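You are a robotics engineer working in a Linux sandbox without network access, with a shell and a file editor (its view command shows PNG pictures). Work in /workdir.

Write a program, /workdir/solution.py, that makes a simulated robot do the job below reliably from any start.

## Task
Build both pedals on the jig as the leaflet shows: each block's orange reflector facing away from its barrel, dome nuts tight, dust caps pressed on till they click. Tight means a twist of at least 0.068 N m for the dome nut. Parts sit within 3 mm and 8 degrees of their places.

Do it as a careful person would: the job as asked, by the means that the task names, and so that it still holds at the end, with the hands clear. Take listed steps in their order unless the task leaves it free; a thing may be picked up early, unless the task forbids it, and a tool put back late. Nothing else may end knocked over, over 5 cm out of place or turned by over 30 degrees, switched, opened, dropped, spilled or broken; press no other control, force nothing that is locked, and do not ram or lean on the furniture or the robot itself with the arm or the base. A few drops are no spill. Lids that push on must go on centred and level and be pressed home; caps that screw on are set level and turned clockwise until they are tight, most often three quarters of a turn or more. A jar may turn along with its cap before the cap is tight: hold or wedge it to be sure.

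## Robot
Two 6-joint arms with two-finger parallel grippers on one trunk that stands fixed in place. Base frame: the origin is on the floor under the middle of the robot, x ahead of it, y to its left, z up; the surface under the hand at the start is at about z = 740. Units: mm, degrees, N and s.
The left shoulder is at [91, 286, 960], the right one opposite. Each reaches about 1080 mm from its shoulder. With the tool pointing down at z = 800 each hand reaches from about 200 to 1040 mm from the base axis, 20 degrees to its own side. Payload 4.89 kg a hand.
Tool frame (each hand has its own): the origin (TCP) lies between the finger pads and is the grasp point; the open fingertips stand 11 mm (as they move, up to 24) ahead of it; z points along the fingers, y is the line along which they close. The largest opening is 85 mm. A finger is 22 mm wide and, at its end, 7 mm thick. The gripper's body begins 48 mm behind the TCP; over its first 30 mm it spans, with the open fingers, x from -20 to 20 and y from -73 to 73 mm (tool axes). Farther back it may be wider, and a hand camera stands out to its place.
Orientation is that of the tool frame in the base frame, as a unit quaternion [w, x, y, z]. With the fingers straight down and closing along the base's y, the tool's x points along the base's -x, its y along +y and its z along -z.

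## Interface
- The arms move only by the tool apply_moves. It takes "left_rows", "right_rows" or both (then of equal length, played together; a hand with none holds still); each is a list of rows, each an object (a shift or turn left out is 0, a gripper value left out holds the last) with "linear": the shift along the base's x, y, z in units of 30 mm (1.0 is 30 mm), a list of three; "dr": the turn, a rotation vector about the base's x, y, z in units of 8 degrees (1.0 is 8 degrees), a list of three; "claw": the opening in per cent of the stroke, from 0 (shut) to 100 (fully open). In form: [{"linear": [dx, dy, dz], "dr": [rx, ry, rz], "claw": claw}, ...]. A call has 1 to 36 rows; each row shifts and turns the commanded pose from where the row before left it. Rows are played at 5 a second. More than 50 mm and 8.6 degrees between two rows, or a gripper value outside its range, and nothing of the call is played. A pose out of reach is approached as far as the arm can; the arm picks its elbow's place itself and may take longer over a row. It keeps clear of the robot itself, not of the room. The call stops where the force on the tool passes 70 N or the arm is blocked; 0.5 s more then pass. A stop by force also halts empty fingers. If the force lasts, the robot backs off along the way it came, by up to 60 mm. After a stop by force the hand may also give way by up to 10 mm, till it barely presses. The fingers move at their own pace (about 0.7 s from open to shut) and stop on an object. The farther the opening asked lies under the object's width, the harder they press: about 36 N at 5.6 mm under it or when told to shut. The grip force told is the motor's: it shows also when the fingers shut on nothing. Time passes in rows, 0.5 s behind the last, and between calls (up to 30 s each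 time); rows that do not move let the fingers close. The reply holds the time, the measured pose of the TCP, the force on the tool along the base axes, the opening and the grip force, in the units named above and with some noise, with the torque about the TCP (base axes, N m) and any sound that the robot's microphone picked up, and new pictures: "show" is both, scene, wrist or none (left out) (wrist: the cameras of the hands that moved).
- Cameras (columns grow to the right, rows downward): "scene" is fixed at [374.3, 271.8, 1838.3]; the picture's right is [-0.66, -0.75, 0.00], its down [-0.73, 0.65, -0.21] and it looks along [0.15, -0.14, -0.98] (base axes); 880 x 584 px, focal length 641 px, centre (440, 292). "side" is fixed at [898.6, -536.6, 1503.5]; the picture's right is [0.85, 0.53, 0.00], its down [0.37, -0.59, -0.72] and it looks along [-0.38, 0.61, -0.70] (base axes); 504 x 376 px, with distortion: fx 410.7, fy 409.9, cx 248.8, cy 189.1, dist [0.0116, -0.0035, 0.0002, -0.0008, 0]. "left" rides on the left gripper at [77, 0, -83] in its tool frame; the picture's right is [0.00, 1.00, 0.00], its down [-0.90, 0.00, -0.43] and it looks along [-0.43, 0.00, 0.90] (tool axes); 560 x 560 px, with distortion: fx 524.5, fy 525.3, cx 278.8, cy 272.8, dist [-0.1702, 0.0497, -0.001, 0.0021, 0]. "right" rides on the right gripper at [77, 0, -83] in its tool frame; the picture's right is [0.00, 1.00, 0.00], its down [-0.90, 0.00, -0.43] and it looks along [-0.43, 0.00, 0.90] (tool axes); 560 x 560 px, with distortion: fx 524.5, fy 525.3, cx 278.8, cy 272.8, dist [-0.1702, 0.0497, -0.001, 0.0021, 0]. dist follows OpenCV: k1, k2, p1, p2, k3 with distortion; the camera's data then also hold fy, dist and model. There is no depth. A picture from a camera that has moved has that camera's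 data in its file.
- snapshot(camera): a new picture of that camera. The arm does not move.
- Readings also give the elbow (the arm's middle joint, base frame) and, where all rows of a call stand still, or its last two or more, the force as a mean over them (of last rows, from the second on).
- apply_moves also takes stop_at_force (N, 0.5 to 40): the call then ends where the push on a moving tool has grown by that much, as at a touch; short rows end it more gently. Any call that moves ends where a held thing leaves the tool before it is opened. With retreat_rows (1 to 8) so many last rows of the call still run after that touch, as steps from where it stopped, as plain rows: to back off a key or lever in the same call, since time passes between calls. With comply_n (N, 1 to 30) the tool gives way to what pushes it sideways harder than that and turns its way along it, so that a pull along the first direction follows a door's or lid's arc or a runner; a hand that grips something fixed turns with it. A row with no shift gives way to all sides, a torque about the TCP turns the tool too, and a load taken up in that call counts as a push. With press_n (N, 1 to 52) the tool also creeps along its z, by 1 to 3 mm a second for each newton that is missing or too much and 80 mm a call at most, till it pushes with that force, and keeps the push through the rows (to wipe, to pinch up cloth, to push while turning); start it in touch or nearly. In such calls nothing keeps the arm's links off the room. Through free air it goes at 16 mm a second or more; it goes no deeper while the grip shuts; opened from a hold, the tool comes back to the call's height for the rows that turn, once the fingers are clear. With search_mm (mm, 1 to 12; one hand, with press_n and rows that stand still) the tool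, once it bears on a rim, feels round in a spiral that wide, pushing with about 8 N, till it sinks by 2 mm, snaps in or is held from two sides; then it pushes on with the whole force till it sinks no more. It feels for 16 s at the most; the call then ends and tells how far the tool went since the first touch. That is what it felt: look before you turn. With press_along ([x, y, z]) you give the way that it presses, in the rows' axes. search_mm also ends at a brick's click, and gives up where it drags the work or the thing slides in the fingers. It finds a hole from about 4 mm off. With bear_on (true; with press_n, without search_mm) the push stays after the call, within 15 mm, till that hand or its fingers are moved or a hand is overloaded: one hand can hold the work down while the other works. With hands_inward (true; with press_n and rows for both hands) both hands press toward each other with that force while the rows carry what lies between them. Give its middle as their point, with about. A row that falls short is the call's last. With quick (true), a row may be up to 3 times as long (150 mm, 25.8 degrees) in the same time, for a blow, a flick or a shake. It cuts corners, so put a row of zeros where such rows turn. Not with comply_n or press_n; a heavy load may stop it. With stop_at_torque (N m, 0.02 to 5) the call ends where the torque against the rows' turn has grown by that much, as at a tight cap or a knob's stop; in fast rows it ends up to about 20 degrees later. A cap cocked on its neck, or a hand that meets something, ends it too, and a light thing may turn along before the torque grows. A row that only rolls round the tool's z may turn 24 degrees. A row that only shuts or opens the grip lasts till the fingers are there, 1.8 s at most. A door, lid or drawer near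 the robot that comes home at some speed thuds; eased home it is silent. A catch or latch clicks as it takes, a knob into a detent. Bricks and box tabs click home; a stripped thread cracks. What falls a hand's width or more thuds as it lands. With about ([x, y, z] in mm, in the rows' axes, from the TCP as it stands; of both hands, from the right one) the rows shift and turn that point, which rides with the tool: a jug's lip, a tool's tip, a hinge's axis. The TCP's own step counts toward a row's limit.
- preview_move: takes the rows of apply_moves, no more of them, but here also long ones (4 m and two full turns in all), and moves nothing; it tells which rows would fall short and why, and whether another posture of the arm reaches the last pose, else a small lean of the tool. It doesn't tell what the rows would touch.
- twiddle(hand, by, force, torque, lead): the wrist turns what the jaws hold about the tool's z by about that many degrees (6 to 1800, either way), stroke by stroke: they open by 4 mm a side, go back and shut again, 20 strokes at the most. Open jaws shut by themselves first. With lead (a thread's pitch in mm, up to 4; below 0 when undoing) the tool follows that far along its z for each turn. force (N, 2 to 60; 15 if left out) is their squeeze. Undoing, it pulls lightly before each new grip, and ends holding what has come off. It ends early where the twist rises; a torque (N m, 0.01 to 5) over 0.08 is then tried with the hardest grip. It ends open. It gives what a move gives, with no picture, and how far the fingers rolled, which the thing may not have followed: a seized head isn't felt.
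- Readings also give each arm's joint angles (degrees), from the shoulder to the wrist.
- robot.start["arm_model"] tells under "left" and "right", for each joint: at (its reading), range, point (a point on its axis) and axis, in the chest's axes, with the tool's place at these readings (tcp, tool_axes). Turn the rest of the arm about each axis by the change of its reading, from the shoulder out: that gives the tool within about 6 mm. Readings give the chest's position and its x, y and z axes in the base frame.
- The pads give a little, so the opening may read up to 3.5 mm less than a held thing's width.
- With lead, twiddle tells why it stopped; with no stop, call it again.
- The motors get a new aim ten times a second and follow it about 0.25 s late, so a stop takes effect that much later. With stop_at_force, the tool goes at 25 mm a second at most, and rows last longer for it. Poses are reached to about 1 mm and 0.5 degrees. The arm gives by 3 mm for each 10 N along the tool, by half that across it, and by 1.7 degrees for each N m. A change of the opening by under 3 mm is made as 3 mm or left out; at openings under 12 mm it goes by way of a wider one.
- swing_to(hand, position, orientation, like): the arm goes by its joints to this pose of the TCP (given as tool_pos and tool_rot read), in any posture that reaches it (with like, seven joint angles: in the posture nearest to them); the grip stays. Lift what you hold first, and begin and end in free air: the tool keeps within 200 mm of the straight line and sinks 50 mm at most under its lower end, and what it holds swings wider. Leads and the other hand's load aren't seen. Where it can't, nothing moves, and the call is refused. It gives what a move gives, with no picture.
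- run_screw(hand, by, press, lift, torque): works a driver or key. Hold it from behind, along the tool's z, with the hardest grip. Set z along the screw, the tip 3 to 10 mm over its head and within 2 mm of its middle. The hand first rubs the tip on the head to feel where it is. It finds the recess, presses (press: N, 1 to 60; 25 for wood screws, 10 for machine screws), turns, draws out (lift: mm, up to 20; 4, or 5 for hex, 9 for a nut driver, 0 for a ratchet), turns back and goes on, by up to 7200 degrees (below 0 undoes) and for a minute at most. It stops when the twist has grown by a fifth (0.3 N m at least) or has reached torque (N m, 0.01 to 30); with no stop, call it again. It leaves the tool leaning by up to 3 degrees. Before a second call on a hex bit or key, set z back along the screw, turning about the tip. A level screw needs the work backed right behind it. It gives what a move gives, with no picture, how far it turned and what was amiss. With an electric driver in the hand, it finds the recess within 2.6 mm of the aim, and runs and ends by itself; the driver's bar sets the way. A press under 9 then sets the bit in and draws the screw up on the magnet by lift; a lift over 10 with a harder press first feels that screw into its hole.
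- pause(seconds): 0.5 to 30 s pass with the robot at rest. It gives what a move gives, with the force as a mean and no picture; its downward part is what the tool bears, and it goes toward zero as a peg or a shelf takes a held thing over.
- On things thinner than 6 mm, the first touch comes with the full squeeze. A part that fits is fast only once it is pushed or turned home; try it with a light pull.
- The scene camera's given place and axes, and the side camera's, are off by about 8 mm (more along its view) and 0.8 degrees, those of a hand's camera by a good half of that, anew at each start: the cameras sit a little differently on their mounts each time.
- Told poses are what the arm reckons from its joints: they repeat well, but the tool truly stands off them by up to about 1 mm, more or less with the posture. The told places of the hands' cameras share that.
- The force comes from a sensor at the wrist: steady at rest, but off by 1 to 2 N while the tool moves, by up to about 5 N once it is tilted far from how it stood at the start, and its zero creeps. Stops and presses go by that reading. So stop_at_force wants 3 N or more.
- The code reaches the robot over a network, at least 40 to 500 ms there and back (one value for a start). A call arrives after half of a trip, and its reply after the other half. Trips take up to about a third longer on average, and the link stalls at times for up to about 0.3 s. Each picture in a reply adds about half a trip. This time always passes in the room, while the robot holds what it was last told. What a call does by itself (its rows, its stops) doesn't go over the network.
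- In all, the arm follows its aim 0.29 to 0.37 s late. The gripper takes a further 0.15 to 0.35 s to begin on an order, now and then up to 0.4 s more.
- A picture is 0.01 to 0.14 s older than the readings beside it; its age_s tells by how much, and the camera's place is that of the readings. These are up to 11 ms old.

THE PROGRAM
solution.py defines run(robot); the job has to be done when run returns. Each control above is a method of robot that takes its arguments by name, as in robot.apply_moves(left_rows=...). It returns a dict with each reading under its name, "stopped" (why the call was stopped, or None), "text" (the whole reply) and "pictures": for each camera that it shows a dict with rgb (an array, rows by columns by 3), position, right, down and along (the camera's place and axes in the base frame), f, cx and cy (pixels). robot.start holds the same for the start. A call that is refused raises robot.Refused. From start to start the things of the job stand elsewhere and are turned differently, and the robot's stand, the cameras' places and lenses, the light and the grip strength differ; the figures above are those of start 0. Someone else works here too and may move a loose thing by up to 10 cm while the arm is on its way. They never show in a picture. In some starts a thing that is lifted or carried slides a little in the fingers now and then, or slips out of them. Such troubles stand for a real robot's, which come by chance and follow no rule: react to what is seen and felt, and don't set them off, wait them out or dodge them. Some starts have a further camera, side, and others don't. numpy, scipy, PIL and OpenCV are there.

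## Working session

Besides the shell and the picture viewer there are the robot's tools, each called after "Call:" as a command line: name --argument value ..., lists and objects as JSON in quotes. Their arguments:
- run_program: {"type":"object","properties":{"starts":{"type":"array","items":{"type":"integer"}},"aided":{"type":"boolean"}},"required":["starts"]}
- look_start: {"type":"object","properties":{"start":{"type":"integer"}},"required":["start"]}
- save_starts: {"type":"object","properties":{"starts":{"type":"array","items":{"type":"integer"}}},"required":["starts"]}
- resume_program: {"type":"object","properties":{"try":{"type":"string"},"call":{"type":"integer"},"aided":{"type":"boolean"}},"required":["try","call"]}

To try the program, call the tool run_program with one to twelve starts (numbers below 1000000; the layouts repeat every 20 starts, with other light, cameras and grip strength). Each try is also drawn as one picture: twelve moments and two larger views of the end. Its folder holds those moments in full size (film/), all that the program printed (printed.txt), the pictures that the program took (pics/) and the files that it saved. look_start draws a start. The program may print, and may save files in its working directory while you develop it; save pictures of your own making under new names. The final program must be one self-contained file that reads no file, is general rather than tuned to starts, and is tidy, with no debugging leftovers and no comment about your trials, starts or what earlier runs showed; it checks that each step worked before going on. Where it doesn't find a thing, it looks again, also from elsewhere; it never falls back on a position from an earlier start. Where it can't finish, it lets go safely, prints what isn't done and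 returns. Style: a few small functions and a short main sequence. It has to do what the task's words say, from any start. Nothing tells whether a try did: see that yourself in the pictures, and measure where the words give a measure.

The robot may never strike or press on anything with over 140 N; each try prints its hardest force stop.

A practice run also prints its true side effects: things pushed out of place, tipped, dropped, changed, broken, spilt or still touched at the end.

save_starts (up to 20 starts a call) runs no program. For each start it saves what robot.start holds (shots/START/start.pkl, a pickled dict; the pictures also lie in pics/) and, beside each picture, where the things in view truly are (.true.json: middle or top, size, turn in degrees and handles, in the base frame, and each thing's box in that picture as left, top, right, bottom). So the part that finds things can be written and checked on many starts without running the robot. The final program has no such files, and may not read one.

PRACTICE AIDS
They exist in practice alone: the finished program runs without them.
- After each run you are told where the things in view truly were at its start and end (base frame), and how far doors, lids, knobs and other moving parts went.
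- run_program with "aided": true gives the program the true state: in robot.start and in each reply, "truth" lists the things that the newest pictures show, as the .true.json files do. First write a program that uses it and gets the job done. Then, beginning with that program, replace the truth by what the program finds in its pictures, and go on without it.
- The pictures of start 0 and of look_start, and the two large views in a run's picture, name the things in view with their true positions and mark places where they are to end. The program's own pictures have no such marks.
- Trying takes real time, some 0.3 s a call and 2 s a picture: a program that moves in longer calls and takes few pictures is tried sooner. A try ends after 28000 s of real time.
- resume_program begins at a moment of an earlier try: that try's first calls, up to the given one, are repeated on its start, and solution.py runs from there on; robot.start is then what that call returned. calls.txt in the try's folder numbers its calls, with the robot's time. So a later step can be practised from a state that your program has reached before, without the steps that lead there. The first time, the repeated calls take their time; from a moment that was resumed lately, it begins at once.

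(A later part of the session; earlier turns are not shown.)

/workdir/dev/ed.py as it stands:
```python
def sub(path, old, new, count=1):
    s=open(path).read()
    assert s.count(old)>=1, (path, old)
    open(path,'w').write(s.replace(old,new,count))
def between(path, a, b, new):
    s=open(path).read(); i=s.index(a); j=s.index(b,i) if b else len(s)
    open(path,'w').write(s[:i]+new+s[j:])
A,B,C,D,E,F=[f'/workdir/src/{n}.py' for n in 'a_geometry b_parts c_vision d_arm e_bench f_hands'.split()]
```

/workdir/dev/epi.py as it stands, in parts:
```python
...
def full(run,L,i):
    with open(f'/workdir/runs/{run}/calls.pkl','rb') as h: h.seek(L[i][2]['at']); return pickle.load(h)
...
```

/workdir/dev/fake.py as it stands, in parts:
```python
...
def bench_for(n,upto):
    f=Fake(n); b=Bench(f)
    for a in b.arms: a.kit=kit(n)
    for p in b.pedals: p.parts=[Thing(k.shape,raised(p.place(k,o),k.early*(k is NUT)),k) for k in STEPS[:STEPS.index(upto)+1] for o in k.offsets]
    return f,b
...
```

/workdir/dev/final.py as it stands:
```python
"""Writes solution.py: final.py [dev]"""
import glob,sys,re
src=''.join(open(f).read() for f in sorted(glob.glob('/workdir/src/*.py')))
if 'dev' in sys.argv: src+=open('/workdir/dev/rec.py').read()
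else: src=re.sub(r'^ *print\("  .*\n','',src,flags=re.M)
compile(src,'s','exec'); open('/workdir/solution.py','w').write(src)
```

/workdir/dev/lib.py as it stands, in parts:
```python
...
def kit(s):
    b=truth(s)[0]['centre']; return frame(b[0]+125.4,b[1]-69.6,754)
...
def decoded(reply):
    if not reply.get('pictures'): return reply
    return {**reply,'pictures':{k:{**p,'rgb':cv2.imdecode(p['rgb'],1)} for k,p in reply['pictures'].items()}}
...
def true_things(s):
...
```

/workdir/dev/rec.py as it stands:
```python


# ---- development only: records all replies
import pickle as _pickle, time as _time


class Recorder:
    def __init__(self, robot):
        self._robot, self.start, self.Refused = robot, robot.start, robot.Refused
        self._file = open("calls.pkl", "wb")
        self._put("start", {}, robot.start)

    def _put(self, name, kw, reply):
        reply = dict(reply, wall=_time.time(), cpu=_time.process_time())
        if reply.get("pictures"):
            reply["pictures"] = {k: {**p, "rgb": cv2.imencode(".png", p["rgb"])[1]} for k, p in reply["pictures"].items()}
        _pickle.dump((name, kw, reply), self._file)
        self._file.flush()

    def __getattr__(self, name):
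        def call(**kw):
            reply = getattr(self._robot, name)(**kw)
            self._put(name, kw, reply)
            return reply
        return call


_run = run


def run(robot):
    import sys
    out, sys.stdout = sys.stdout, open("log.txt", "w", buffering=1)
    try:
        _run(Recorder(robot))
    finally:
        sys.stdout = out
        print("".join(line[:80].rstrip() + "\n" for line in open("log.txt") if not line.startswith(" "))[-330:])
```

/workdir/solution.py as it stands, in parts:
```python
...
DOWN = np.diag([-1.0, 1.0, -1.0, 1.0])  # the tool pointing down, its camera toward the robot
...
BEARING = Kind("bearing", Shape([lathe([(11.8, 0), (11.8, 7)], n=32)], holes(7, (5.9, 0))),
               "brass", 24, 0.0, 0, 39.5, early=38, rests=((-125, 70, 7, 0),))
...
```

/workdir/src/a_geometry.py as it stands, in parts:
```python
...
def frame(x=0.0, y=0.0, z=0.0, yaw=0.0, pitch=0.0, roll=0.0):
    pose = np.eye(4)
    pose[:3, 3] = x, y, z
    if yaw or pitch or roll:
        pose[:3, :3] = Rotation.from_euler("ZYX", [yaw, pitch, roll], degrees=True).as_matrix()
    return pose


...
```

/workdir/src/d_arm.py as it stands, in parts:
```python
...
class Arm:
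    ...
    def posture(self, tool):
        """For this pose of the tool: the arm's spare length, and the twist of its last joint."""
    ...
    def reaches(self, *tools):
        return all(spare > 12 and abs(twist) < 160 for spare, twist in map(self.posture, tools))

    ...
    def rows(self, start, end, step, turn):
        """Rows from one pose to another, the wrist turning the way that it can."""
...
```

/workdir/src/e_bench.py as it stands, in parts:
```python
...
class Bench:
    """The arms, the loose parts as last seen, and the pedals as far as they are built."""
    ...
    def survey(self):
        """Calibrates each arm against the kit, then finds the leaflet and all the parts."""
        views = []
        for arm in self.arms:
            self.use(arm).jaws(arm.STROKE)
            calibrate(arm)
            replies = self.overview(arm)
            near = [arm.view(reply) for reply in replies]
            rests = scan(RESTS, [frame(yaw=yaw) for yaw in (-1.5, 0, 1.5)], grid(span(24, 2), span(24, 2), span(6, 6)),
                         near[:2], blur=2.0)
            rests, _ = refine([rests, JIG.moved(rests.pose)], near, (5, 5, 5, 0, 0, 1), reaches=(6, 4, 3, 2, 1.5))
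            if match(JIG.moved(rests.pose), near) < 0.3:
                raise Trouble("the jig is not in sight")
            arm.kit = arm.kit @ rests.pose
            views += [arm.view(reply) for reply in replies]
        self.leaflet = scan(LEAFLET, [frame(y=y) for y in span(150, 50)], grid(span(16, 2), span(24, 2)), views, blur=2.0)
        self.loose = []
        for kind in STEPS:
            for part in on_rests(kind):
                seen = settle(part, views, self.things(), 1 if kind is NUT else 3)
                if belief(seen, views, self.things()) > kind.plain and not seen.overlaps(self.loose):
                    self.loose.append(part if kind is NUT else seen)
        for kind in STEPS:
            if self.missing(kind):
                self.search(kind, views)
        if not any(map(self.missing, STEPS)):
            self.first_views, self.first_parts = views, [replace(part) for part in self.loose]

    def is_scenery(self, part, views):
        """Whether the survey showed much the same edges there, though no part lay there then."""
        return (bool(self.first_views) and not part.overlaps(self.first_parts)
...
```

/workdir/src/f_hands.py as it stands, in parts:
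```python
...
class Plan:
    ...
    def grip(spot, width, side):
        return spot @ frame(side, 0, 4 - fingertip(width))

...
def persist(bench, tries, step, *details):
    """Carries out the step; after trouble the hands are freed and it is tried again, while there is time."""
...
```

```bash
cd /workdir/dev && python - <<'E'
from ed import *
between(F,"        ways += [(45 + abs(side) +","    return ways",'''        ways += [(45 + abs(side), length, grip(frame(0, 0, length / 2, yaw, 90) @ DOWN @ frame(yaw=turn), length, side))
                 for yaw, turn, side in product(yaws, turns, sides)]
''')
E
(python t8.py 0 1 2 3 4 5 6 7 8 9 > /tmp/a.txt 2>&1) & (python t8.py 10 11 12 13 14 15 16 17 18 19 > /tmp/b.txt 2>&1); wait; cat /tmp/a.txt /tmp/b.txt | cut -c1-220
```

```text
0 out l/c1.6 | out r/c1.6 3
1 blo r/l23 | blo l/l45/n->(-145 0 tilt 0 drop 0) r | out l/c1.6 | out r/c1.6 4
2 blo r->(-145 0 tilt 0 drop 0) l | out l/c1.6 | out r/c1.6 4
3 blo l/l23 | blo l/l45->(-145 0 tilt 0 drop 0) r | out l/c1.6 | out r/c1.6 4
4 out l/c1.6 | out r/c1.6 3
5 out l/c1.6 | out r/c1.6 3
6 blo l/l45->(-145 0 tilt 0 drop 0) r | out l/c1.6 | out r/c1.6 3
7 out l/c1.6 | out r/c1.6 3
8 out l/c1.6 | out r/c1.6 | dus l/s7 3
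9 out l/c1.6 | out r/c1.6 | dus l/s7 3
10 out l/c1.6 | out r/c1.6 3
11 blo l/l45->(-145 0 tilt 0 drop 0) r | out l/c1.6 | out r/c1.6 4
12 bea r/l22 | inn r/l23 | bar r/l23 | blo r/l23 | out l/c1.6 | out r/l23/c2.3 | sq ('r', 38.5, [8.0, -0.0, -22.0]) | sq ('r', 38.5, [8.0, -0.0, -22.0]) 4
13 out l/c1.6 | out r/c1.6 3
14 out l/c1.6 | out r/c1.6 3
15 blo r/l23 | out l/c1.6 | out r/c1.6 3
16 bea r/l22 | inn r/l23 | bar r/l23 | blo l/l23 | out l/c1.6 | out r/l23/c2.3 | sq ('r', 38.5, [8.0, -0.0, -22.0]) | sq ('r', 38.5, [8.0, -0.0, -22.0]) 4
17 out l/c1.6 | out r/c1.6 | dus l/l23 3
18 out l/c1.6 | out r/c1.6 3
19 bea r/l22 | inn r/l23 | bar r/l23 | blo r/l23 | out l/c1.6 | out r/l23/c2.3 | sq ('r', 38.5, [8.0, -0.0, -22.0]) | sq ('r', 38.5, [8.0, -0.0, -22.0]) 4
```

```bash
cd /workdir/dev && cat > t49.py <<'E'
from fake import *
f,b=bench_for(8,BEARING); rng=np.random.default_rng(0); worst=0; n=0; big=0
for _ in range(1500):
    a=b.arms[rng.integers(2)]
    P=[frame(rng.uniform(-300,150),a.side*rng.uniform(-150,600),rng.uniform(180,300),rng.uniform(-180,180),rng.choice([0,0,20,-20,45,-45]))@DOWN for _ in range(2)]
    if rng.random()<.3: P[1]=inv(a.kit)@frame(330,a.side*520,1054)@DOWN
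    if not a.reaches(*P): continue
    n+=1; p=a.kit@P[0]; tw=[a.posture(P[0])[1]]
    for r in a.rows(*P,45,8):
        p=p.copy(); p[:3,3]+=np.array(r['linear'])*30; p[:3,:3]=Rotation.from_rotvec(np.array(r['dr'])*8,degrees=True).as_matrix()@p[:3,:3]; tw.append(a.posture(inv(a.kit)@p)[1])
    assert np.allclose(p,a.kit@P[1],atol=1e-6)
    worst=max(worst,np.abs(tw).max()); big+=np.abs(tw).max()>170
print(n,worst,big)
E
python t49.py
cat > t50.py <<'E'
from lazy import *
import resource
class Pics(Lazy):
    """Plays the recorded pictures in order; other moves are taken as done."""
    def apply_moves(s,**kw):
        a='left' if 'left_rows' in kw else 'right'
        if 'show' in kw:
            s.i=next(i for i in range(s.i+1,len(s.L)) if s.L[i][2]['pictures']); s.r=decoded(full(s.run,s.L,s.i)[2]); return s.r
        r=s.r=dict(s.r); p=np.array(r[a+'_tool_pos']); R=Rotation.from_quat(np.roll(r[a+'_tool_rot'],-1))
        for row in kw[a+'_rows']: p=p+np.array(row.get('linear',[0,0,0]))*30; R=Rotation.from_rotvec(np.array(row.get('dr',[0,0,0]))*8,degrees=True)*R
        r[a+'_tool_pos']=list(p); r[a+'_tool_rot']=list(np.roll(R.as_quat(),1)); return r
for s in sys.argv[1:]:
    r=Pics(f'015_start{s}'); r.r=r.start; b=Bench(r); t0=time.time()
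    with contextlib.redirect_stdout(io.StringIO()): persist(b,1,Bench.locate); persist(b,1,Bench.survey)
    T=true_things(int(s)); print(s,len(b.loose),len(b.first_views),max(min(norm(t.centre-p.centre) for p in b.loose) for t in T),f'{time.time()-t0:.0f}s',resource.getrusage(0).ru_maxrss//1024)
E
python t50.py 81 88 92
```

```text
866 160.85084119931196 0
81 18 12 1.1182778454833777 48s 359
88 18 12 1.1241376726528371 47s 387
92 18 12 0.9937406583535373 67s 387
```

```bash
cd /workdir/dev && python - <<'E'
from ed import *
sub(E,'''            self.first_views, self.first_parts = views, [replace(part) for part in self.loose]
''','''            self.first_views, self.first_parts = views, [replace(part) for part in self.loose]
        for view in views:
            view.maps.clear()
''')
E
python final.py dev && python -m pyflakes ../solution.py 2>&1 | head; tail -32 ../solution.py | head -5; rm -rf ../runs/015_start8[5-7]/pics ../runs/015_start9[07]/pics; df -h /workdir | tail -1
```

```text
python3.13: No module named pyflakes
class Recorder:
    def __init__(self, robot):
        self._robot, self.start, self.Refused = robot, robot.start, robot.Refused
        self._file = open("calls.pkl", "wb")
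        self._put("start", {}, robot.start)
/dev/vda        252G   14G   68G  17% /
```

Call:
run_program --starts '[101,102,103,106,108,109,110,111,112,116,117,119]' --aided false

```text
start 101: the program ran to its end; ended at 2381 s after 1195 calls; force stops 0; side effects: none; picture: runs/016_start101/film.png
truly, at the start (base frame, mm): ball bearing middle [656.0, 114.0, 764.0], turned -90.0 degrees; inner plate with tie rods middle [861.0, 274.0, 806.0], turned -90.0 degrees; pedal barrel middle [698.0, 369.0, 790.0], turned 84.0 degrees; outer plate middle [701.0, 269.0, 764.0], turned -90.0 degrees; rubber block middle [855.0, 51.0, 790.0], turned -59.0 degrees; rubber block middle [888.0, 500.0, 753.0], turned 39.0 degrees; ball bearing middle [656.0, -26.0, 764.0], turned -90.0 degrees; inner plate with tie rods middle [861.0, -186.0, 806.0], turned -90.0 degrees; pedal barrel middle [795.0, -258.0, 790.0], turned 178.0 degrees; outer plate middle [701.0, -181.0, 764.0], turned -90.0 degrees; rubber block middle [781.0, -156.0, 790.0], turned 180.0 degrees; rubber block middle [772.0, -310.0, 790.0], turned -65.0 degrees; dome nut middle [631.0, 244.0, 768.0], turned -90.0 degrees; dome nut middle [631.0, 304.0, 768.0], turned -90.0 degrees; dust cap middle [763.0, 278.0, 763.0], turned 101.0 degrees; dome nut middle [631.0, -156.0, 768.0], turned -90.0 degrees
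truly, at the end (base frame, mm): ball bearing middle [780.0, 119.0, 797.0], turned -103.0 degrees; inner plate with tie rods middle [780.0, 119.0, 845.0], turned -91.0 degrees; pedal barrel middle [780.0, 119.0, 841.0], turned 24.0 degrees; outer plate middle [780.0, 119.0, 879.0], turned -91.0 degrees; rubber block middle [780.0, 150.0, 841.0], turned 90.0 degrees; rubber block middle [780.0, -62.0, 841.0], turned -92.0 degrees; ball bearing middle [780.0, -30.0, 797.0], turned -100.0 degrees; inner plate with tie rods middle [780.0, -31.0, 845.0], turned 89.0 degrees; pedal barrel middle [780.0, -30.0, 841.0], turned -149.0 degrees; outer plate middle [780.0, -31.0, 879.0], turned -91.0 degrees; rubber block middle [779.0, 88.0, 841.0], turned -92.0 degrees; rubber block middle [780.0, 0.0, 841.0], turned 90.0 degrees; dome nut middle [780.0, 150.0, 887.0], turned 176.0 degrees; dome nut middle [779.0, 88.0, 887.0], turned 176.0 degrees; dust cap middle [780.0, 119.0, 890.0], turned 36.0 degrees; dome nut middle [780.0, 0.0, 887.0], turned -64.0 degrees
Trying again: stopped in row 2 (right hand): the held thing left the tool; the c
Trying again: stopped in row 6 (left hand): the held thing left the tool; the co
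Trying again: stopped in row 8 (right hand): the held thing left the tool; the c
Trying again: stopped in row 1 (right hand): the held thing left the tool; the c

start 102: the program ran to its end; ended at 5386 s after 2365 calls; force stops 0; side effects: none; picture: runs/016_start102/film.png
truly, at the start (base frame, mm): ball bearing middle [656.0, 114.0, 764.0], turned -90.0 degrees; inner plate with tie rods middle [861.0, 274.0, 806.0], turned -90.0 degrees; pedal barrel middle [872.0, 447.0, 790.0], turned 143.0 degrees; outer plate middle [701.0, 269.0, 764.0], turned -90.0 degrees; rubber block middle [870.0, 181.0, 790.0], turned -166.0 degrees; rubber block middle [781.0, 309.0, 790.0], turned 90.0 degrees; ball bearing middle [656.0, -26.0, 764.0], turned -90.0 degrees; inner plate with tie rods middle [861.0, -186.0, 806.0], turned -90.0 degrees; pedal barrel middle [727.0, -228.0, 790.0], turned 174.0 degrees; outer plate middle [701.0, -181.0, 764.0], turned -90.0 degrees; rubber block middle [852.0, -67.0, 790.0], turned -146.0 degrees; rubber block middle [781.0, -221.0, 790.0], turned -90.0 degrees; dome nut middle [631.0, 244.0, 768.0], turned -90.0 degrees; dome nut middle [631.0, 304.0, 768.0], turned -90.0 degrees; dust cap middle [816.0, 445.0, 763.0], turned -37.0 degrees; dome nut middle [631.0, -156.0, 768.0], turned -90.0 degrees
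truly, at the end (base frame, mm): inner plate with tie rods middle [780.0, 119.0, 845.0], turned -91.0 degrees; pedal barrel middle [780.0, 120.0, 841.0], turned 80.0 degrees; outer plate middle [780.0, 120.0, 879.0], turned -90.0 degrees; rubber block middle [780.0, 151.0, 841.0], turned 89.0 degrees; rubber block middle [780.0, -61.0, 841.0], turned -82.0 degrees; ball bearing middle [779.0, -30.0, 797.0], turned -93.0 degrees; inner plate with tie rods middle [779.0, -30.0, 845.0], turned -89.0 degrees; pedal barrel middle [779.0, -30.0, 841.0], turned -156.0 degrees; outer plate middle [779.0, -31.0, 879.0], turned -90.0 degrees; rubber block middle [779.0, 88.0, 841.0], turned -89.0 degrees; rubber block middle [779.0, 0.0, 841.0], turned 87.0 degrees; dome nut middle [780.0, 150.0, 887.0], turned 177.0 degrees; dome nut middle [780.0, 88.0, 887.0], turned 172.0 degrees; dust cap middle [780.0, 119.0, 890.0], turned -103.0 degrees; dome nut middle [778.0, 1.0, 887.0], turned -9.0 degrees; dome nut middle [779.0, -61.0, 887.0], turned -65.0 degrees
 left the tool; the co
Trying again: a block has turned on its rod.
Trying again: stopped in row 7 (right hand): the held thing left the tool; the c
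Trying again: the outer plate cannot be stood up.
Trying again: the outer plate cannot be stood up.
Trying again: stopped in row 6 (right hand): the held thing left the tool; the c

start 103: the program ran to its end; ended at 2231 s after 944 calls; force stops 0; side effects: none; picture: runs/016_start103/film.png
truly, at the start (base frame, mm): ball bearing middle [556.0, 114.0, 764.0], turned -90.0 degrees; inner plate with tie rods middle [761.0, 274.0, 806.0], turned -90.0 degrees; pedal barrel middle [601.0, 415.0, 790.0], turned -110.0 degrees; outer plate middle [601.0, 269.0, 764.0], turned -90.0 degrees; rubber block middle [681.0, 244.0, 790.0], turned -180.0 degrees; rubber block middle [850.0, 409.0, 752.0], turned -101.0 degrees; ball bearing middle [556.0, -26.0, 764.0], turned -90.0 degrees; inner plate with tie rods middle [761.0, -186.0, 806.0], turned -90.0 degrees; pedal barrel middle [657.0, -358.0, 790.0], turned 161.0 degrees; outer plate middle [601.0, -181.0, 764.0], turned -90.0 degrees; rubber block middle [751.0, -57.0, 790.0], turned -134.0 degrees; rubber block middle [776.0, -398.0, 776.0], turned -167.0 degrees; dome nut middle [531.0, 244.0, 768.0], turned -90.0 degrees; dome nut middle [531.0, 304.0, 768.0], turned -90.0 degrees; dust cap middle [795.0, 315.0, 763.0], turned 113.0 degrees; dome nut middle [531.0, -156.0, 768.0], turned -90.0 degrees
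truly, at the end (base frame, mm): ball bearing middle [680.0, 119.0, 797.0], turned -104.0 degrees; inner plate with tie rods middle [680.0, 120.0, 845.0], turned -90.0 degrees; pedal barrel middle [681.0, 119.0, 841.0], turned -171.0 degrees; outer plate middle [681.0, 120.0, 879.0], turned -90.0 degrees; rubber block middle [680.0, 151.0, 841.0], turned 90.0 degrees; rubber block middle [679.0, -61.0, 841.0], turned -87.0 degrees; ball bearing middle [680.0, -30.0, 797.0], turned -104.0 degrees; inner plate with tie rods middle [679.0, -30.0, 845.0], turned -91.0 degrees; pedal barrel middle [679.0, -30.0, 841.0], turned -145.0 degrees; outer plate middle [679.0, -31.0, 879.0], turned -91.0 degrees; rubber block middle [681.0, 89.0, 841.0], turned -92.0 degrees; rubber block middle [680.0, 1.0, 841.0], turned 87.0 degrees; dome nut middle [680.0, 150.0, 887.0], turned -176.0 degrees; dome nut middle [680.0, 88.0, 887.0], turned 168.0 degrees; dust cap middle [680.0, 119.0, 890.0], turned -12.0 degrees; dome nut middle [680.0, 1.0, 887.0], turned -69.0 degrees

start 106: the program ran to its end; ended at 2128 s after 1096 calls; force stops 0; side effects: none; picture: runs/016_start106/film.png
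truly, at the start (base frame, mm): ball bearing middle [656.0, 114.0, 764.0], turned -90.0 degrees; inner plate with tie rods middle [861.0, 274.0, 806.0], turned -90.0 degrees; pedal barrel middle [862.0, 444.0, 790.0], turned 113.0 degrees; outer plate middle [701.0, 269.0, 764.0], turned -90.0 degrees; rubber block middle [781.0, 244.0, 790.0], turned 180.0 degrees; rubber block middle [786.0, 502.0, 752.0], turned 175.0 degrees; ball bearing middle [656.0, -26.0, 764.0], turned -90.0 degrees; inner plate with tie rods middle [861.0, -186.0, 806.0], turned -90.0 degrees; pedal barrel middle [839.0, -392.0, 776.0], turned 31.0 degrees; outer plate middle [701.0, -181.0, 764.0], turned -90.0 degrees; rubber block middle [856.0, 126.0, 790.0], turned -173.0 degrees; rubber block middle [729.0, -382.0, 776.0], turned -71.0 degrees; dome nut middle [631.0, 244.0, 768.0], turned -90.0 degrees; dome nut middle [631.0, 304.0, 768.0], turned -90.0 degrees; dust cap middle [787.0, 362.0, 763.0], turned 159.0 degrees; dome nut middle [631.0, -156.0, 768.0], turned -90.0 degrees
truly, at the end (base frame, mm): ball bearing middle [781.0, 119.0, 797.0], turned -100.0 degrees; inner plate with tie rods middle [781.0, 119.0, 845.0], turned -90.0 degrees; pedal barrel middle [781.0, 119.0, 841.0], turned 52.0 degrees; outer plate middle [781.0, 119.0, 879.0], turned -90.0 degrees; rubber block middle [781.0, 88.0, 841.0], turned -92.0 degrees; rubber block middle [781.0, -62.0, 841.0], turned -91.0 degrees; ball bearing middle [781.0, -30.0, 797.0], turned -89.0 degrees; inner plate with tie rods middle [781.0, -30.0, 845.0], turned -91.0 degrees; pedal barrel middle [781.0, -30.0, 841.0], turned 90.0 degrees; outer plate middle [781.0, -31.0, 879.0], turned -91.0 degrees; rubber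 block middle [781.0, 149.0, 841.0], turned 87.0 degrees; rubber block middle [781.0, 0.0, 841.0], turned 89.0 degrees; dome nut middle [781.0, 150.0, 887.0], turned -162.0 degrees; dome nut middle [781.0, 88.0, 887.0], turned 180.0 degrees; dust cap middle [781.0, 119.0, 890.0], turned 119.0 degrees; dome nut middle [781.0, 1.0, 887.0], turned -38.0 degrees
Trying again: stopped in row 13 (left hand): the held thing left the tool; the c

start 108: the program ran to its end; ended at 1955 s after 1004 calls; force stops 0; side effects: none; picture: runs/016_start108/film.png
truly, at the start (base frame, mm): ball bearing middle [656.0, 114.0, 764.0], turned -90.0 degrees; inner plate with tie rods middle [861.0, 274.0, 806.0], turned -90.0 degrees; pedal barrel middle [873.0, 440.0, 790.0], turned 94.0 degrees; outer plate middle [701.0, 269.0, 764.0], turned -90.0 degrees; rubber block middle [781.0, 244.0, 790.0], turned -180.0 degrees; rubber block middle [778.0, 439.0, 790.0], turned 22.0 degrees; ball bearing middle [656.0, -26.0, 764.0], turned -90.0 degrees; inner plate with tie rods middle [861.0, -186.0, 806.0], turned -90.0 degrees; pedal barrel middle [829.0, -265.0, 790.0], turned 37.0 degrees; outer plate middle [701.0, -181.0, 764.0], turned -90.0 degrees; rubber block middle [864.0, 40.0, 790.0], turned -21.0 degrees; rubber block middle [797.0, -391.0, 776.0], turned -141.0 degrees; dome nut middle [631.0, 244.0, 768.0], turned -90.0 degrees; dome nut middle [631.0, 304.0, 768.0], turned -90.0 degrees; dust cap middle [926.0, 419.0, 749.0], turned -55.0 degrees; dome nut middle [631.0, -156.0, 768.0], turned -90.0 degrees
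truly, at the end (base frame, mm): ball bearing middle [781.0, 119.0, 797.0], turned -95.0 degrees; inner plate with tie rods middle [781.0, 119.0, 845.0], turned -90.0 degrees; pedal barrel middle [781.0, 119.0, 841.0], turned 33.0 degrees; outer plate middle [781.0, 119.0, 879.0], turned -90.0 degrees; rubber block middle [781.0, 149.0, 841.0], turned 88.0 degrees; rubber block middle [779.0, -61.0, 841.0], turned -90.0 degrees; ball bearing middle [780.0, -30.0, 797.0], turned -88.0 degrees; inner plate with tie rods middle [779.0, -30.0, 845.0], turned -91.0 degrees; pedal barrel middle [780.0, -30.0, 841.0], turned 67.0 degrees; outer plate middle [780.0, -30.0, 879.0], turned -91.0 degrees; rubber block middle [780.0, 88.0, 841.0], turned -92.0 degrees; rubber block middle [780.0, 1.0, 841.0], turned 90.0 degrees; dome nut middle [781.0, 150.0, 887.0], turned -175.0 degrees; dome nut middle [780.0, 88.0, 887.0], turned 176.0 degrees; dust cap middle [780.0, 119.0, 890.0], turned -120.0 degrees; dome nut middle [780.0, 1.0, 887.0], turned -61.0 degrees
Trying again: stopped in row 4 (right hand): the held thing left the tool; the c

start 109: the program ran to its end; ended at 2331 s after 1135 calls; force stops 0; side effects: none; picture: runs/016_start109/film.png
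truly, at the start (base frame, mm): ball bearing middle [606.0, 164.0, 764.0], turned -90.0 degrees; inner plate with tie rods middle [811.0, 324.0, 806.0], turned -90.0 degrees; pedal barrel middle [839.0, 491.0, 790.0], turned -91.0 degrees; outer plate middle [651.0, 319.0, 764.0], turned -90.0 degrees; rubber block middle [805.0, 111.0, 790.0], turned -9.0 degrees; rubber block middle [879.0, 353.0, 776.0], turned -125.0 degrees; ball bearing middle [606.0, 24.0, 764.0], turned -90.0 degrees; inner plate with tie rods middle [811.0, -136.0, 806.0], turned -90.0 degrees; pedal barrel middle [743.0, -239.0, 790.0], turned -132.0 degrees; outer plate middle [651.0, -131.0, 764.0], turned -90.0 degrees; rubber block middle [803.0, -31.0, 790.0], turned -76.0 degrees; rubber block middle [688.0, -227.0, 790.0], turned -104.0 degrees; dome nut middle [581.0, 294.0, 768.0], turned -90.0 degrees; dome nut middle [581.0, 354.0, 768.0], turned -90.0 degrees; dust cap middle [876.0, 403.0, 749.0], turned 34.0 degrees; dome nut middle [581.0, -106.0, 768.0], turned -90.0 degrees
truly, at the end (base frame, mm): ball bearing middle [731.0, 169.0, 797.0], turned -111.0 degrees; inner plate with tie rods middle [731.0, 169.0, 845.0], turned -91.0 degrees; pedal barrel middle [731.0, 169.0, 841.0], turned -154.0 degrees; outer plate middle [732.0, 169.0, 879.0], turned 89.0 degrees; rubber block middle [732.0, 199.0, 841.0], turned 92.0 degrees; rubber block middle [730.0, -12.0, 841.0], turned -89.0 degrees; ball bearing middle [730.0, 19.0, 797.0], turned -109.0 degrees; inner plate with tie rods middle [730.0, 19.0, 845.0], turned -91.0 degrees; pedal barrel middle [730.0, 19.0, 841.0], turned -102.0 degrees; outer plate middle [730.0, 19.0, 879.0], turned -91.0 degrees; rubber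 block middle [731.0, 138.0, 841.0], turned -88.0 degrees; rubber block middle [730.0, 50.0, 841.0], turned 89.0 degrees; dome nut middle [732.0, 200.0, 887.0], turned 178.0 degrees; dome nut middle [730.0, 138.0, 887.0], turned 108.0 degrees; dust cap middle [731.0, 169.0, 890.0], turned 113.0 degrees; dome nut middle [730.0, 50.0, 887.0], turned -69.0 degrees
Trying again: stopped in row 5 (right hand): the held thing left the tool; the c
Trying again: the dome nut does not go on.
Trying again: stopped in row 11 (left hand): the held thing left the tool; the c

start 110: the program ran to its end; ended at 2135 s after 976 calls; force stops 0; side effects: none; picture: runs/016_start110/film.png
truly, at the start (base frame, mm): ball bearing middle [556.0, 214.0, 764.0], turned -90.0 degrees; inner plate with tie rods middle [761.0, 374.0, 806.0], turned -90.0 degrees; pedal barrel middle [703.0, 476.0, 790.0], turned -82.0 degrees; outer plate middle [601.0, 369.0, 764.0], turned -90.0 degrees; rubber block middle [681.0, 344.0, 790.0], turned -180.0 degrees; rubber block middle [739.0, 547.0, 790.0], turned -27.0 degrees; ball bearing middle [556.0, 74.0, 764.0], turned -90.0 degrees; inner plate with tie rods middle [761.0, -86.0, 806.0], turned -90.0 degrees; pedal barrel middle [638.0, -106.0, 790.0], turned 70.0 degrees; outer plate middle [601.0, -81.0, 764.0], turned -90.0 degrees; rubber block middle [681.0, -56.0, 790.0], turned -180.0 degrees; rubber block middle [660.0, -294.0, 776.0], turned 11.0 degrees; dome nut middle [531.0, 344.0, 768.0], turned -90.0 degrees; dome nut middle [531.0, 404.0, 768.0], turned -90.0 degrees; dust cap middle [831.0, 503.0, 749.0], turned -178.0 degrees; dome nut middle [531.0, -56.0, 768.0], turned -90.0 degrees
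truly, at the end (base frame, mm): ball bearing middle [681.0, 219.0, 797.0], turned -94.0 degrees; inner plate with tie rods middle [681.0, 219.0, 845.0], turned -91.0 degrees; pedal barrel middle [681.0, 219.0, 841.0], turned -143.0 degrees; outer plate middle [681.0, 219.0, 879.0], turned 89.0 degrees; rubber block middle [681.0, 250.0, 841.0], turned 88.0 degrees; rubber block middle [680.0, 38.0, 841.0], turned -88.0 degrees; ball bearing middle [680.0, 69.0, 797.0], turned -101.0 degrees; inner plate with tie rods middle [679.0, 69.0, 845.0], turned -90.0 degrees; pedal barrel middle [680.0, 69.0, 841.0], turned 100.0 degrees; outer plate middle [679.0, 69.0, 879.0], turned -91.0 degrees; rubber block middle [680.0, 188.0, 841.0], turned -87.0 degrees; rubber block middle [680.0, 99.0, 841.0], turned 88.0 degrees; dome nut middle [681.0, 250.0, 887.0], turned 175.0 degrees; dome nut middle [680.0, 188.0, 887.0], turned 171.0 degrees; dust cap middle [681.0, 219.0, 890.0], turned 116.0 degrees; dome nut middle [680.0, 100.0, 887.0], turned -69.0 degrees
Trying again: the block is not in its place.
Trying again: the dust cap is not in the fingers.

start 111: the program ran to its end; ended at 2081 s after 989 calls; force stops 0; side effects: none; picture: runs/016_start111/film.png
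truly, at the start (base frame, mm): ball bearing middle [556.0, 64.0, 764.0], turned -90.0 degrees; inner plate with tie rods middle [761.0, 224.0, 806.0], turned -90.0 degrees; pedal barrel middle [829.0, 307.0, 776.0], turned 72.0 degrees; outer plate middle [601.0, 219.0, 764.0], turned -90.0 degrees; rubber block middle [744.0, 149.0, 790.0], turned -115.0 degrees; rubber block middle [837.0, 431.0, 752.0], turned 136.0 degrees; ball bearing middle [556.0, -76.0, 764.0], turned -90.0 degrees; inner plate with tie rods middle [761.0, -236.0, 806.0], turned -90.0 degrees; pedal barrel middle [732.0, -392.0, 790.0], turned -69.0 degrees; outer plate middle [601.0, -231.0, 764.0], turned -90.0 degrees; rubber block middle [681.0, -206.0, 790.0], turned -180.0 degrees; rubber block middle [611.0, -360.0, 790.0], turned -61.0 degrees; dome nut middle [531.0, 194.0, 768.0], turned -90.0 degrees; dome nut middle [531.0, 254.0, 768.0], turned -90.0 degrees; dust cap middle [677.0, 360.0, 763.0], turned -136.0 degrees; dome nut middle [531.0, -206.0, 768.0], turned -90.0 degrees
truly, at the end (base frame, mm): ball bearing middle [681.0, 69.0, 797.0], turned -102.0 degrees; inner plate with tie rods middle [681.0, 69.0, 845.0], turned -91.0 degrees; pedal barrel middle [681.0, 69.0, 841.0], turned 10.0 degrees; outer plate middle [681.0, 70.0, 879.0], turned -90.0 degrees; rubber block middle [681.0, 100.0, 841.0], turned 89.0 degrees; rubber block middle [680.0, -112.0, 841.0], turned -91.0 degrees; ball bearing middle [680.0, -81.0, 797.0], turned -85.0 degrees; inner plate with tie rods middle [679.0, -81.0, 845.0], turned -90.0 degrees; pedal barrel middle [680.0, -81.0, 841.0], turned -14.0 degrees; outer plate middle [680.0, -81.0, 879.0], turned -90.0 degrees; rubber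 block middle [681.0, 39.0, 841.0], turned -91.0 degrees; rubber block middle [680.0, -50.0, 841.0], turned 93.0 degrees; dome nut middle [681.0, 100.0, 887.0], turned 179.0 degrees; dome nut middle [681.0, 38.0, 887.0], turned -171.0 degrees; dust cap middle [681.0, 69.0, 890.0], turned 158.0 degrees; dome nut middle [680.0, -50.0, 887.0], turned -60.0 degrees
Trying again: stopped in row 5 (right hand): the held thing left the tool; the c

start 112: the program ran to its end; ended at 2570 s after 1309 calls; force stops 0; side effects: none; picture: runs/016_start112/film.png
truly, at the start (base frame, mm): ball bearing middle [656.0, 264.0, 764.0], turned -90.0 degrees; inner plate with tie rods middle [861.0, 424.0, 806.0], turned -90.0 degrees; pedal barrel middle [888.0, 542.0, 790.0], turned 59.0 degrees; outer plate middle [701.0, 419.0, 764.0], turned -90.0 degrees; rubber block middle [843.0, 201.0, 790.0], turned 140.0 degrees; rubber block middle [767.0, 588.0, 790.0], turned 107.0 degrees; ball bearing middle [656.0, 124.0, 764.0], turned -90.0 degrees; inner plate with tie rods middle [861.0, -36.0, 806.0], turned -90.0 degrees; pedal barrel middle [832.0, -112.0, 790.0], turned -47.0 degrees; outer plate middle [701.0, -31.0, 764.0], turned -90.0 degrees; rubber block middle [859.0, 78.0, 790.0], turned -161.0 degrees; rubber block middle [769.0, -157.0, 790.0], turned 8.0 degrees; dome nut middle [631.0, 394.0, 768.0], turned -90.0 degrees; dome nut middle [631.0, 454.0, 768.0], turned -90.0 degrees; dust cap middle [901.0, 430.0, 763.0], turned 80.0 degrees; dome nut middle [631.0, -6.0, 768.0], turned -90.0 degrees
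truly, at the end (base frame, mm): ball bearing middle [780.0, 269.0, 797.0], turned -86.0 degrees; inner plate with tie rods middle [780.0, 269.0, 845.0], turned -90.0 degrees; pedal barrel middle [780.0, 269.0, 841.0], turned -2.0 degrees; outer plate middle [780.0, 269.0, 879.0], turned 89.0 degrees; rubber block middle [780.0, 299.0, 841.0], turned 88.0 degrees; rubber block middle [779.0, 87.0, 841.0], turned -92.0 degrees; ball bearing middle [780.0, 119.0, 797.0], turned -103.0 degrees; inner plate with tie rods middle [779.0, 119.0, 845.0], turned -91.0 degrees; pedal barrel middle [779.0, 119.0, 841.0], turned 43.0 degrees; outer plate middle [780.0, 118.0, 879.0], turned -91.0 degrees; rubber block middle [779.0, 238.0, 841.0], turned -91.0 degrees; rubber block middle [780.0, 149.0, 841.0], turned 86.0 degrees; dome nut middle [780.0, 300.0, 887.0], turned -64.0 degrees; dome nut middle [780.0, 238.0, 887.0], turned 173.0 degrees; dust cap middle [780.0, 269.0, 890.0], turned -136.0 degrees; dome nut middle [780.0, 150.0, 887.0], turned -152.0 degrees
Trying again: the right hand has fallen short.

start 116: the program ran to its end; ended at 6494 s after 2652 calls; force stops 0; side effects: none; picture: runs/016_start116/film.png
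truly, at the start (base frame, mm): ball bearing middle [656.0, 264.0, 764.0], turned -90.0 degrees; inner plate with tie rods middle [861.0, 424.0, 806.0], turned -90.0 degrees; pedal barrel middle [891.0, 478.0, 790.0], turned 157.0 degrees; outer plate middle [701.0, 419.0, 764.0], turned -90.0 degrees; rubber block middle [864.0, 132.0, 790.0], turned -100.0 degrees; rubber block middle [755.0, 595.0, 790.0], turned -154.0 degrees; ball bearing middle [656.0, 124.0, 764.0], turned -90.0 degrees; inner plate with tie rods middle [861.0, -36.0, 806.0], turned -90.0 degrees; pedal barrel middle [798.0, -67.0, 790.0], turned 104.0 degrees; outer plate middle [701.0, -31.0, 764.0], turned -90.0 degrees; rubber block middle [869.0, 249.0, 790.0], turned 96.0 degrees; rubber block middle [805.0, -119.0, 790.0], turned -147.0 degrees; dome nut middle [631.0, 394.0, 768.0], turned -90.0 degrees; dome nut middle [631.0, 454.0, 768.0], turned -90.0 degrees; dust cap middle [830.0, 534.0, 763.0], turned -16.0 degrees; dome nut middle [631.0, -6.0, 768.0], turned -90.0 degrees
truly, at the end (base frame, mm): ball bearing middle [781.0, 269.0, 797.0], turned -98.0 degrees; inner plate with tie rods middle [782.0, 269.0, 845.0], turned -89.0 degrees; pedal barrel middle [782.0, 269.0, 841.0], turned 98.0 degrees; outer plate middle [782.0, 269.0, 879.0], turned 91.0 degrees; rubber block middle [782.0, 238.0, 841.0], turned -93.0 degrees; rubber block middle [781.0, 89.0, 841.0], turned -89.0 degrees; ball bearing middle [780.0, 119.0, 797.0], turned -102.0 degrees; inner plate with tie rods middle [780.0, 119.0, 845.0], turned -90.0 degrees; pedal barrel middle [780.0, 119.0, 841.0], turned -136.0 degrees; outer plate middle [781.0, 119.0, 879.0], turned -90.0 degrees; rubber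 block middle [781.0, 300.0, 841.0], turned 90.0 degrees; rubber block middle [781.0, 150.0, 841.0], turned 91.0 degrees; dome nut middle [781.0, 300.0, 887.0], turned -60.0 degrees; dome nut middle [782.0, 238.0, 887.0], turned 172.0 degrees; dust cap middle [781.0, 269.0, 890.0], turned 9.0 degrees; dome nut middle [781.0, 150.0, 887.0], turned 172.0 degrees
ter plate cannot be stood up.
Trying again: the outer plate cannot be stood up.
Trying again: the outer plate cannot be stood up.
Trying again: the outer plate cannot be stood up.
Trying again: the outer plate cannot be stood up.
Trying again: the outer plate cannot be stood up.
Trying again: the outer plate cannot be stood up.

start 117: the program ran to its end; ended at 1883 s after 896 calls; force stops 0; side effects: none; picture: runs/016_start117/film.png
truly, at the start (base frame, mm): ball bearing middle [606.0, 164.0, 764.0], turned -90.0 degrees; inner plate with tie rods middle [811.0, 324.0, 806.0], turned -90.0 degrees; pedal barrel middle [704.0, 421.0, 790.0], turned 12.0 degrees; outer plate middle [651.0, 319.0, 764.0], turned -90.0 degrees; rubber block middle [731.0, 294.0, 790.0], turned -180.0 degrees; rubber block middle [759.0, 420.0, 790.0], turned 28.0 degrees; ball bearing middle [606.0, 24.0, 764.0], turned -90.0 degrees; inner plate with tie rods middle [811.0, -136.0, 806.0], turned -90.0 degrees; pedal barrel middle [702.0, -260.0, 790.0], turned -76.0 degrees; outer plate middle [651.0, -131.0, 764.0], turned -90.0 degrees; rubber block middle [791.0, 80.0, 790.0], turned -14.0 degrees; rubber block middle [741.0, -209.0, 790.0], turned -88.0 degrees; dome nut middle [581.0, 294.0, 768.0], turned -90.0 degrees; dome nut middle [581.0, 354.0, 768.0], turned -90.0 degrees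; dust cap middle [1043.0, 491.0, 749.0], turned -94.0 degrees; dome nut middle [581.0, -106.0, 768.0], turned -90.0 degrees
truly, at the end (base frame, mm): ball bearing middle [731.0, 169.0, 797.0], turned -112.0 degrees; inner plate with tie rods middle [731.0, 169.0, 845.0], turned -90.0 degrees; pedal barrel middle [731.0, 170.0, 841.0], turned -55.0 degrees; outer plate middle [731.0, 170.0, 879.0], turned 90.0 degrees; rubber block middle [731.0, 200.0, 841.0], turned 87.0 degrees; rubber block middle [730.0, -11.0, 841.0], turned -92.0 degrees; ball bearing middle [730.0, 20.0, 797.0], turned -100.0 degrees; inner plate with tie rods middle [730.0, 20.0, 845.0], turned -91.0 degrees; pedal barrel middle [730.0, 20.0, 841.0], turned -51.0 degrees; outer plate middle [730.0, 19.0, 879.0], turned -91.0 degrees; rubber block middle [731.0, 138.0, 841.0], turned -92.0 degrees; rubber block middle [731.0, 50.0, 841.0], turned 91.0 degrees; dome nut middle [731.0, 200.0, 887.0], turned -169.0 degrees; dome nut middle [731.0, 138.0, 887.0], turned 155.0 degrees; dust cap middle [731.0, 169.0, 890.0], turned -160.0 degrees; dome nut middle [731.0, 51.0, 887.0], turned -61.0 degrees

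start 119: the program ran to its end; ended at 3511 s after 1365 calls; force stops 0; side effects: none; picture: runs/016_start119/film.png
truly, at the start (base frame, mm): ball bearing middle [656.0, 264.0, 764.0], turned -90.0 degrees; inner plate with tie rods middle [861.0, 424.0, 806.0], turned -90.0 degrees; pedal barrel middle [877.0, 228.0, 790.0], turned 53.0 degrees; outer plate middle [701.0, 419.0, 764.0], turned -90.0 degrees; rubber block middle [781.0, 394.0, 790.0], turned 180.0 degrees; rubber block middle [769.0, 594.0, 790.0], turned -46.0 degrees; ball bearing middle [656.0, 124.0, 764.0], turned -90.0 degrees; inner plate with tie rods middle [861.0, -36.0, 806.0], turned -90.0 degrees; pedal barrel middle [730.0, -192.0, 790.0], turned 89.0 degrees; outer plate middle [701.0, -31.0, 764.0], turned -90.0 degrees; rubber block middle [846.0, 57.0, 790.0], turned 177.0 degrees; rubber block middle [776.0, -243.0, 776.0], turned -88.0 degrees; dome nut middle [631.0, 394.0, 768.0], turned -90.0 degrees; dome nut middle [631.0, 454.0, 768.0], turned -90.0 degrees; dust cap middle [765.0, 475.0, 763.0], turned 151.0 degrees; dome nut middle [631.0, -6.0, 768.0], turned -90.0 degrees
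truly, at the end (base frame, mm): ball bearing middle [781.0, 269.0, 797.0], turned -93.0 degrees; inner plate with tie rods middle [781.0, 270.0, 845.0], turned -92.0 degrees; pedal barrel middle [781.0, 270.0, 841.0], turned 19.0 degrees; outer plate middle [781.0, 270.0, 879.0], turned 89.0 degrees; rubber block middle [781.0, 300.0, 841.0], turned 91.0 degrees; rubber block middle [780.0, 89.0, 841.0], turned -90.0 degrees; ball bearing middle [780.0, 120.0, 797.0], turned -105.0 degrees; inner plate with tie rods middle [779.0, 120.0, 845.0], turned -90.0 degrees; pedal barrel middle [779.0, 120.0, 841.0], turned 178.0 degrees; outer plate middle [779.0, 120.0, 879.0], turned -90.0 degrees; rubber block middle [780.0, 239.0, 841.0], turned -92.0 degrees; rubber block middle [779.0, 151.0, 841.0], turned 91.0 degrees; dome nut middle [782.0, 301.0, 887.0], turned -68.0 degrees; dome nut middle [780.0, 239.0, 887.0], turned 167.0 degrees; dust cap middle [780.0, 270.0, 890.0], turned -124.0 degrees; dome nut middle [779.0, 151.0, 887.0], turned 173.0 degrees
g again: stopped in row 6 (left hand): the held thing left the tool; the co
Trying again: the dome nut is not where it was.
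Trying again: stopped in row 11 (left hand): the held thing left the tool; the c
Trying again: a dome nut is not on its rod.
Trying again: stopped in row 19 (left hand): the held thing left the tool; the c
```

```bash
cd /workdir; for s in 101 102 103 106 108 109 110 111 112 116 117 119; do echo "== $s: $(grep -c 'Trying' runs/016_start$s/log.txt) troubles, drags $(grep -c '  drag' runs/016_start$s/log.txt), tight: $(grep '  tight' runs/016_start$s/log.txt | awk '{printf "%s/%s ",$2,$3}') $(grep 'Not done' runs/016_start$s/log.txt)"; done; ls runs/016_start101 runs/016_start101/film
```

```text
== 101: 4 troubles, drags 0, tight: 0.09/10.3 0.087/10.3 0.11/10.3 0.047/11.3  
== 102: 11 troubles, drags 0, tight: 0.067/11.5 0.05/11.5 0.117/10.4 0.05/11.5  
== 103: 0 troubles, drags 0, tight: 0.09/10.5 0.103/10.5 0.09/10.9 0.133/10.5  
== 106: 1 troubles, drags 0, tight: 0.057/9.9 0.087/10.4 0.073/9.9 0.08/11.2  
== 108: 1 troubles, drags 0, tight: 0.06/10.4 0.127/10.4 0.087/10.4 0.09/10.4  
== 109: 3 troubles, drags 0, tight: 0.093/10.3 0.053/11.8 0.037/11.8 0.037/11.8  
== 110: 2 troubles, drags 0, tight: 0.077/11.2 0.06/11.2 0.05/11.2 0.087/11.2  
== 111: 1 troubles, drags 0, tight: 0.067/10.3 0.087/9.9 0.09/10.3 0.11/10.3  
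== 112: 1 troubles, drags 0, tight: 0.123/10.6 0.083/10.6 0.087/10.6 0.11/10.6  
== 116: 15 troubles, drags 0, tight: 0.107/10.3 0.07/11.2 0.067/11.2 0.083/10.8  
== 117: 0 troubles, drags 0, tight: 0.1/10.2 0.063/11.2 0.093/10.2 0.09/10.2  
== 119: 5 troubles, drags 0, tight: 0.087/11.5 0.07/11.5 0.07/11.1 0.067/11.5  
runs/016_start101:
calls.pkl
calls.txt
film
film.png
log.txt
pics
printed.txt
solution.py

runs/016_start101/film:
00_0s.png
01_41s.png
02_104s.png
03_210s.png
04_373s.png
05_557s.png
06_848s.png
07_1170s.png
08_1441s.png
09_1683s.png
10_2072s.png
11_2381s.png
```

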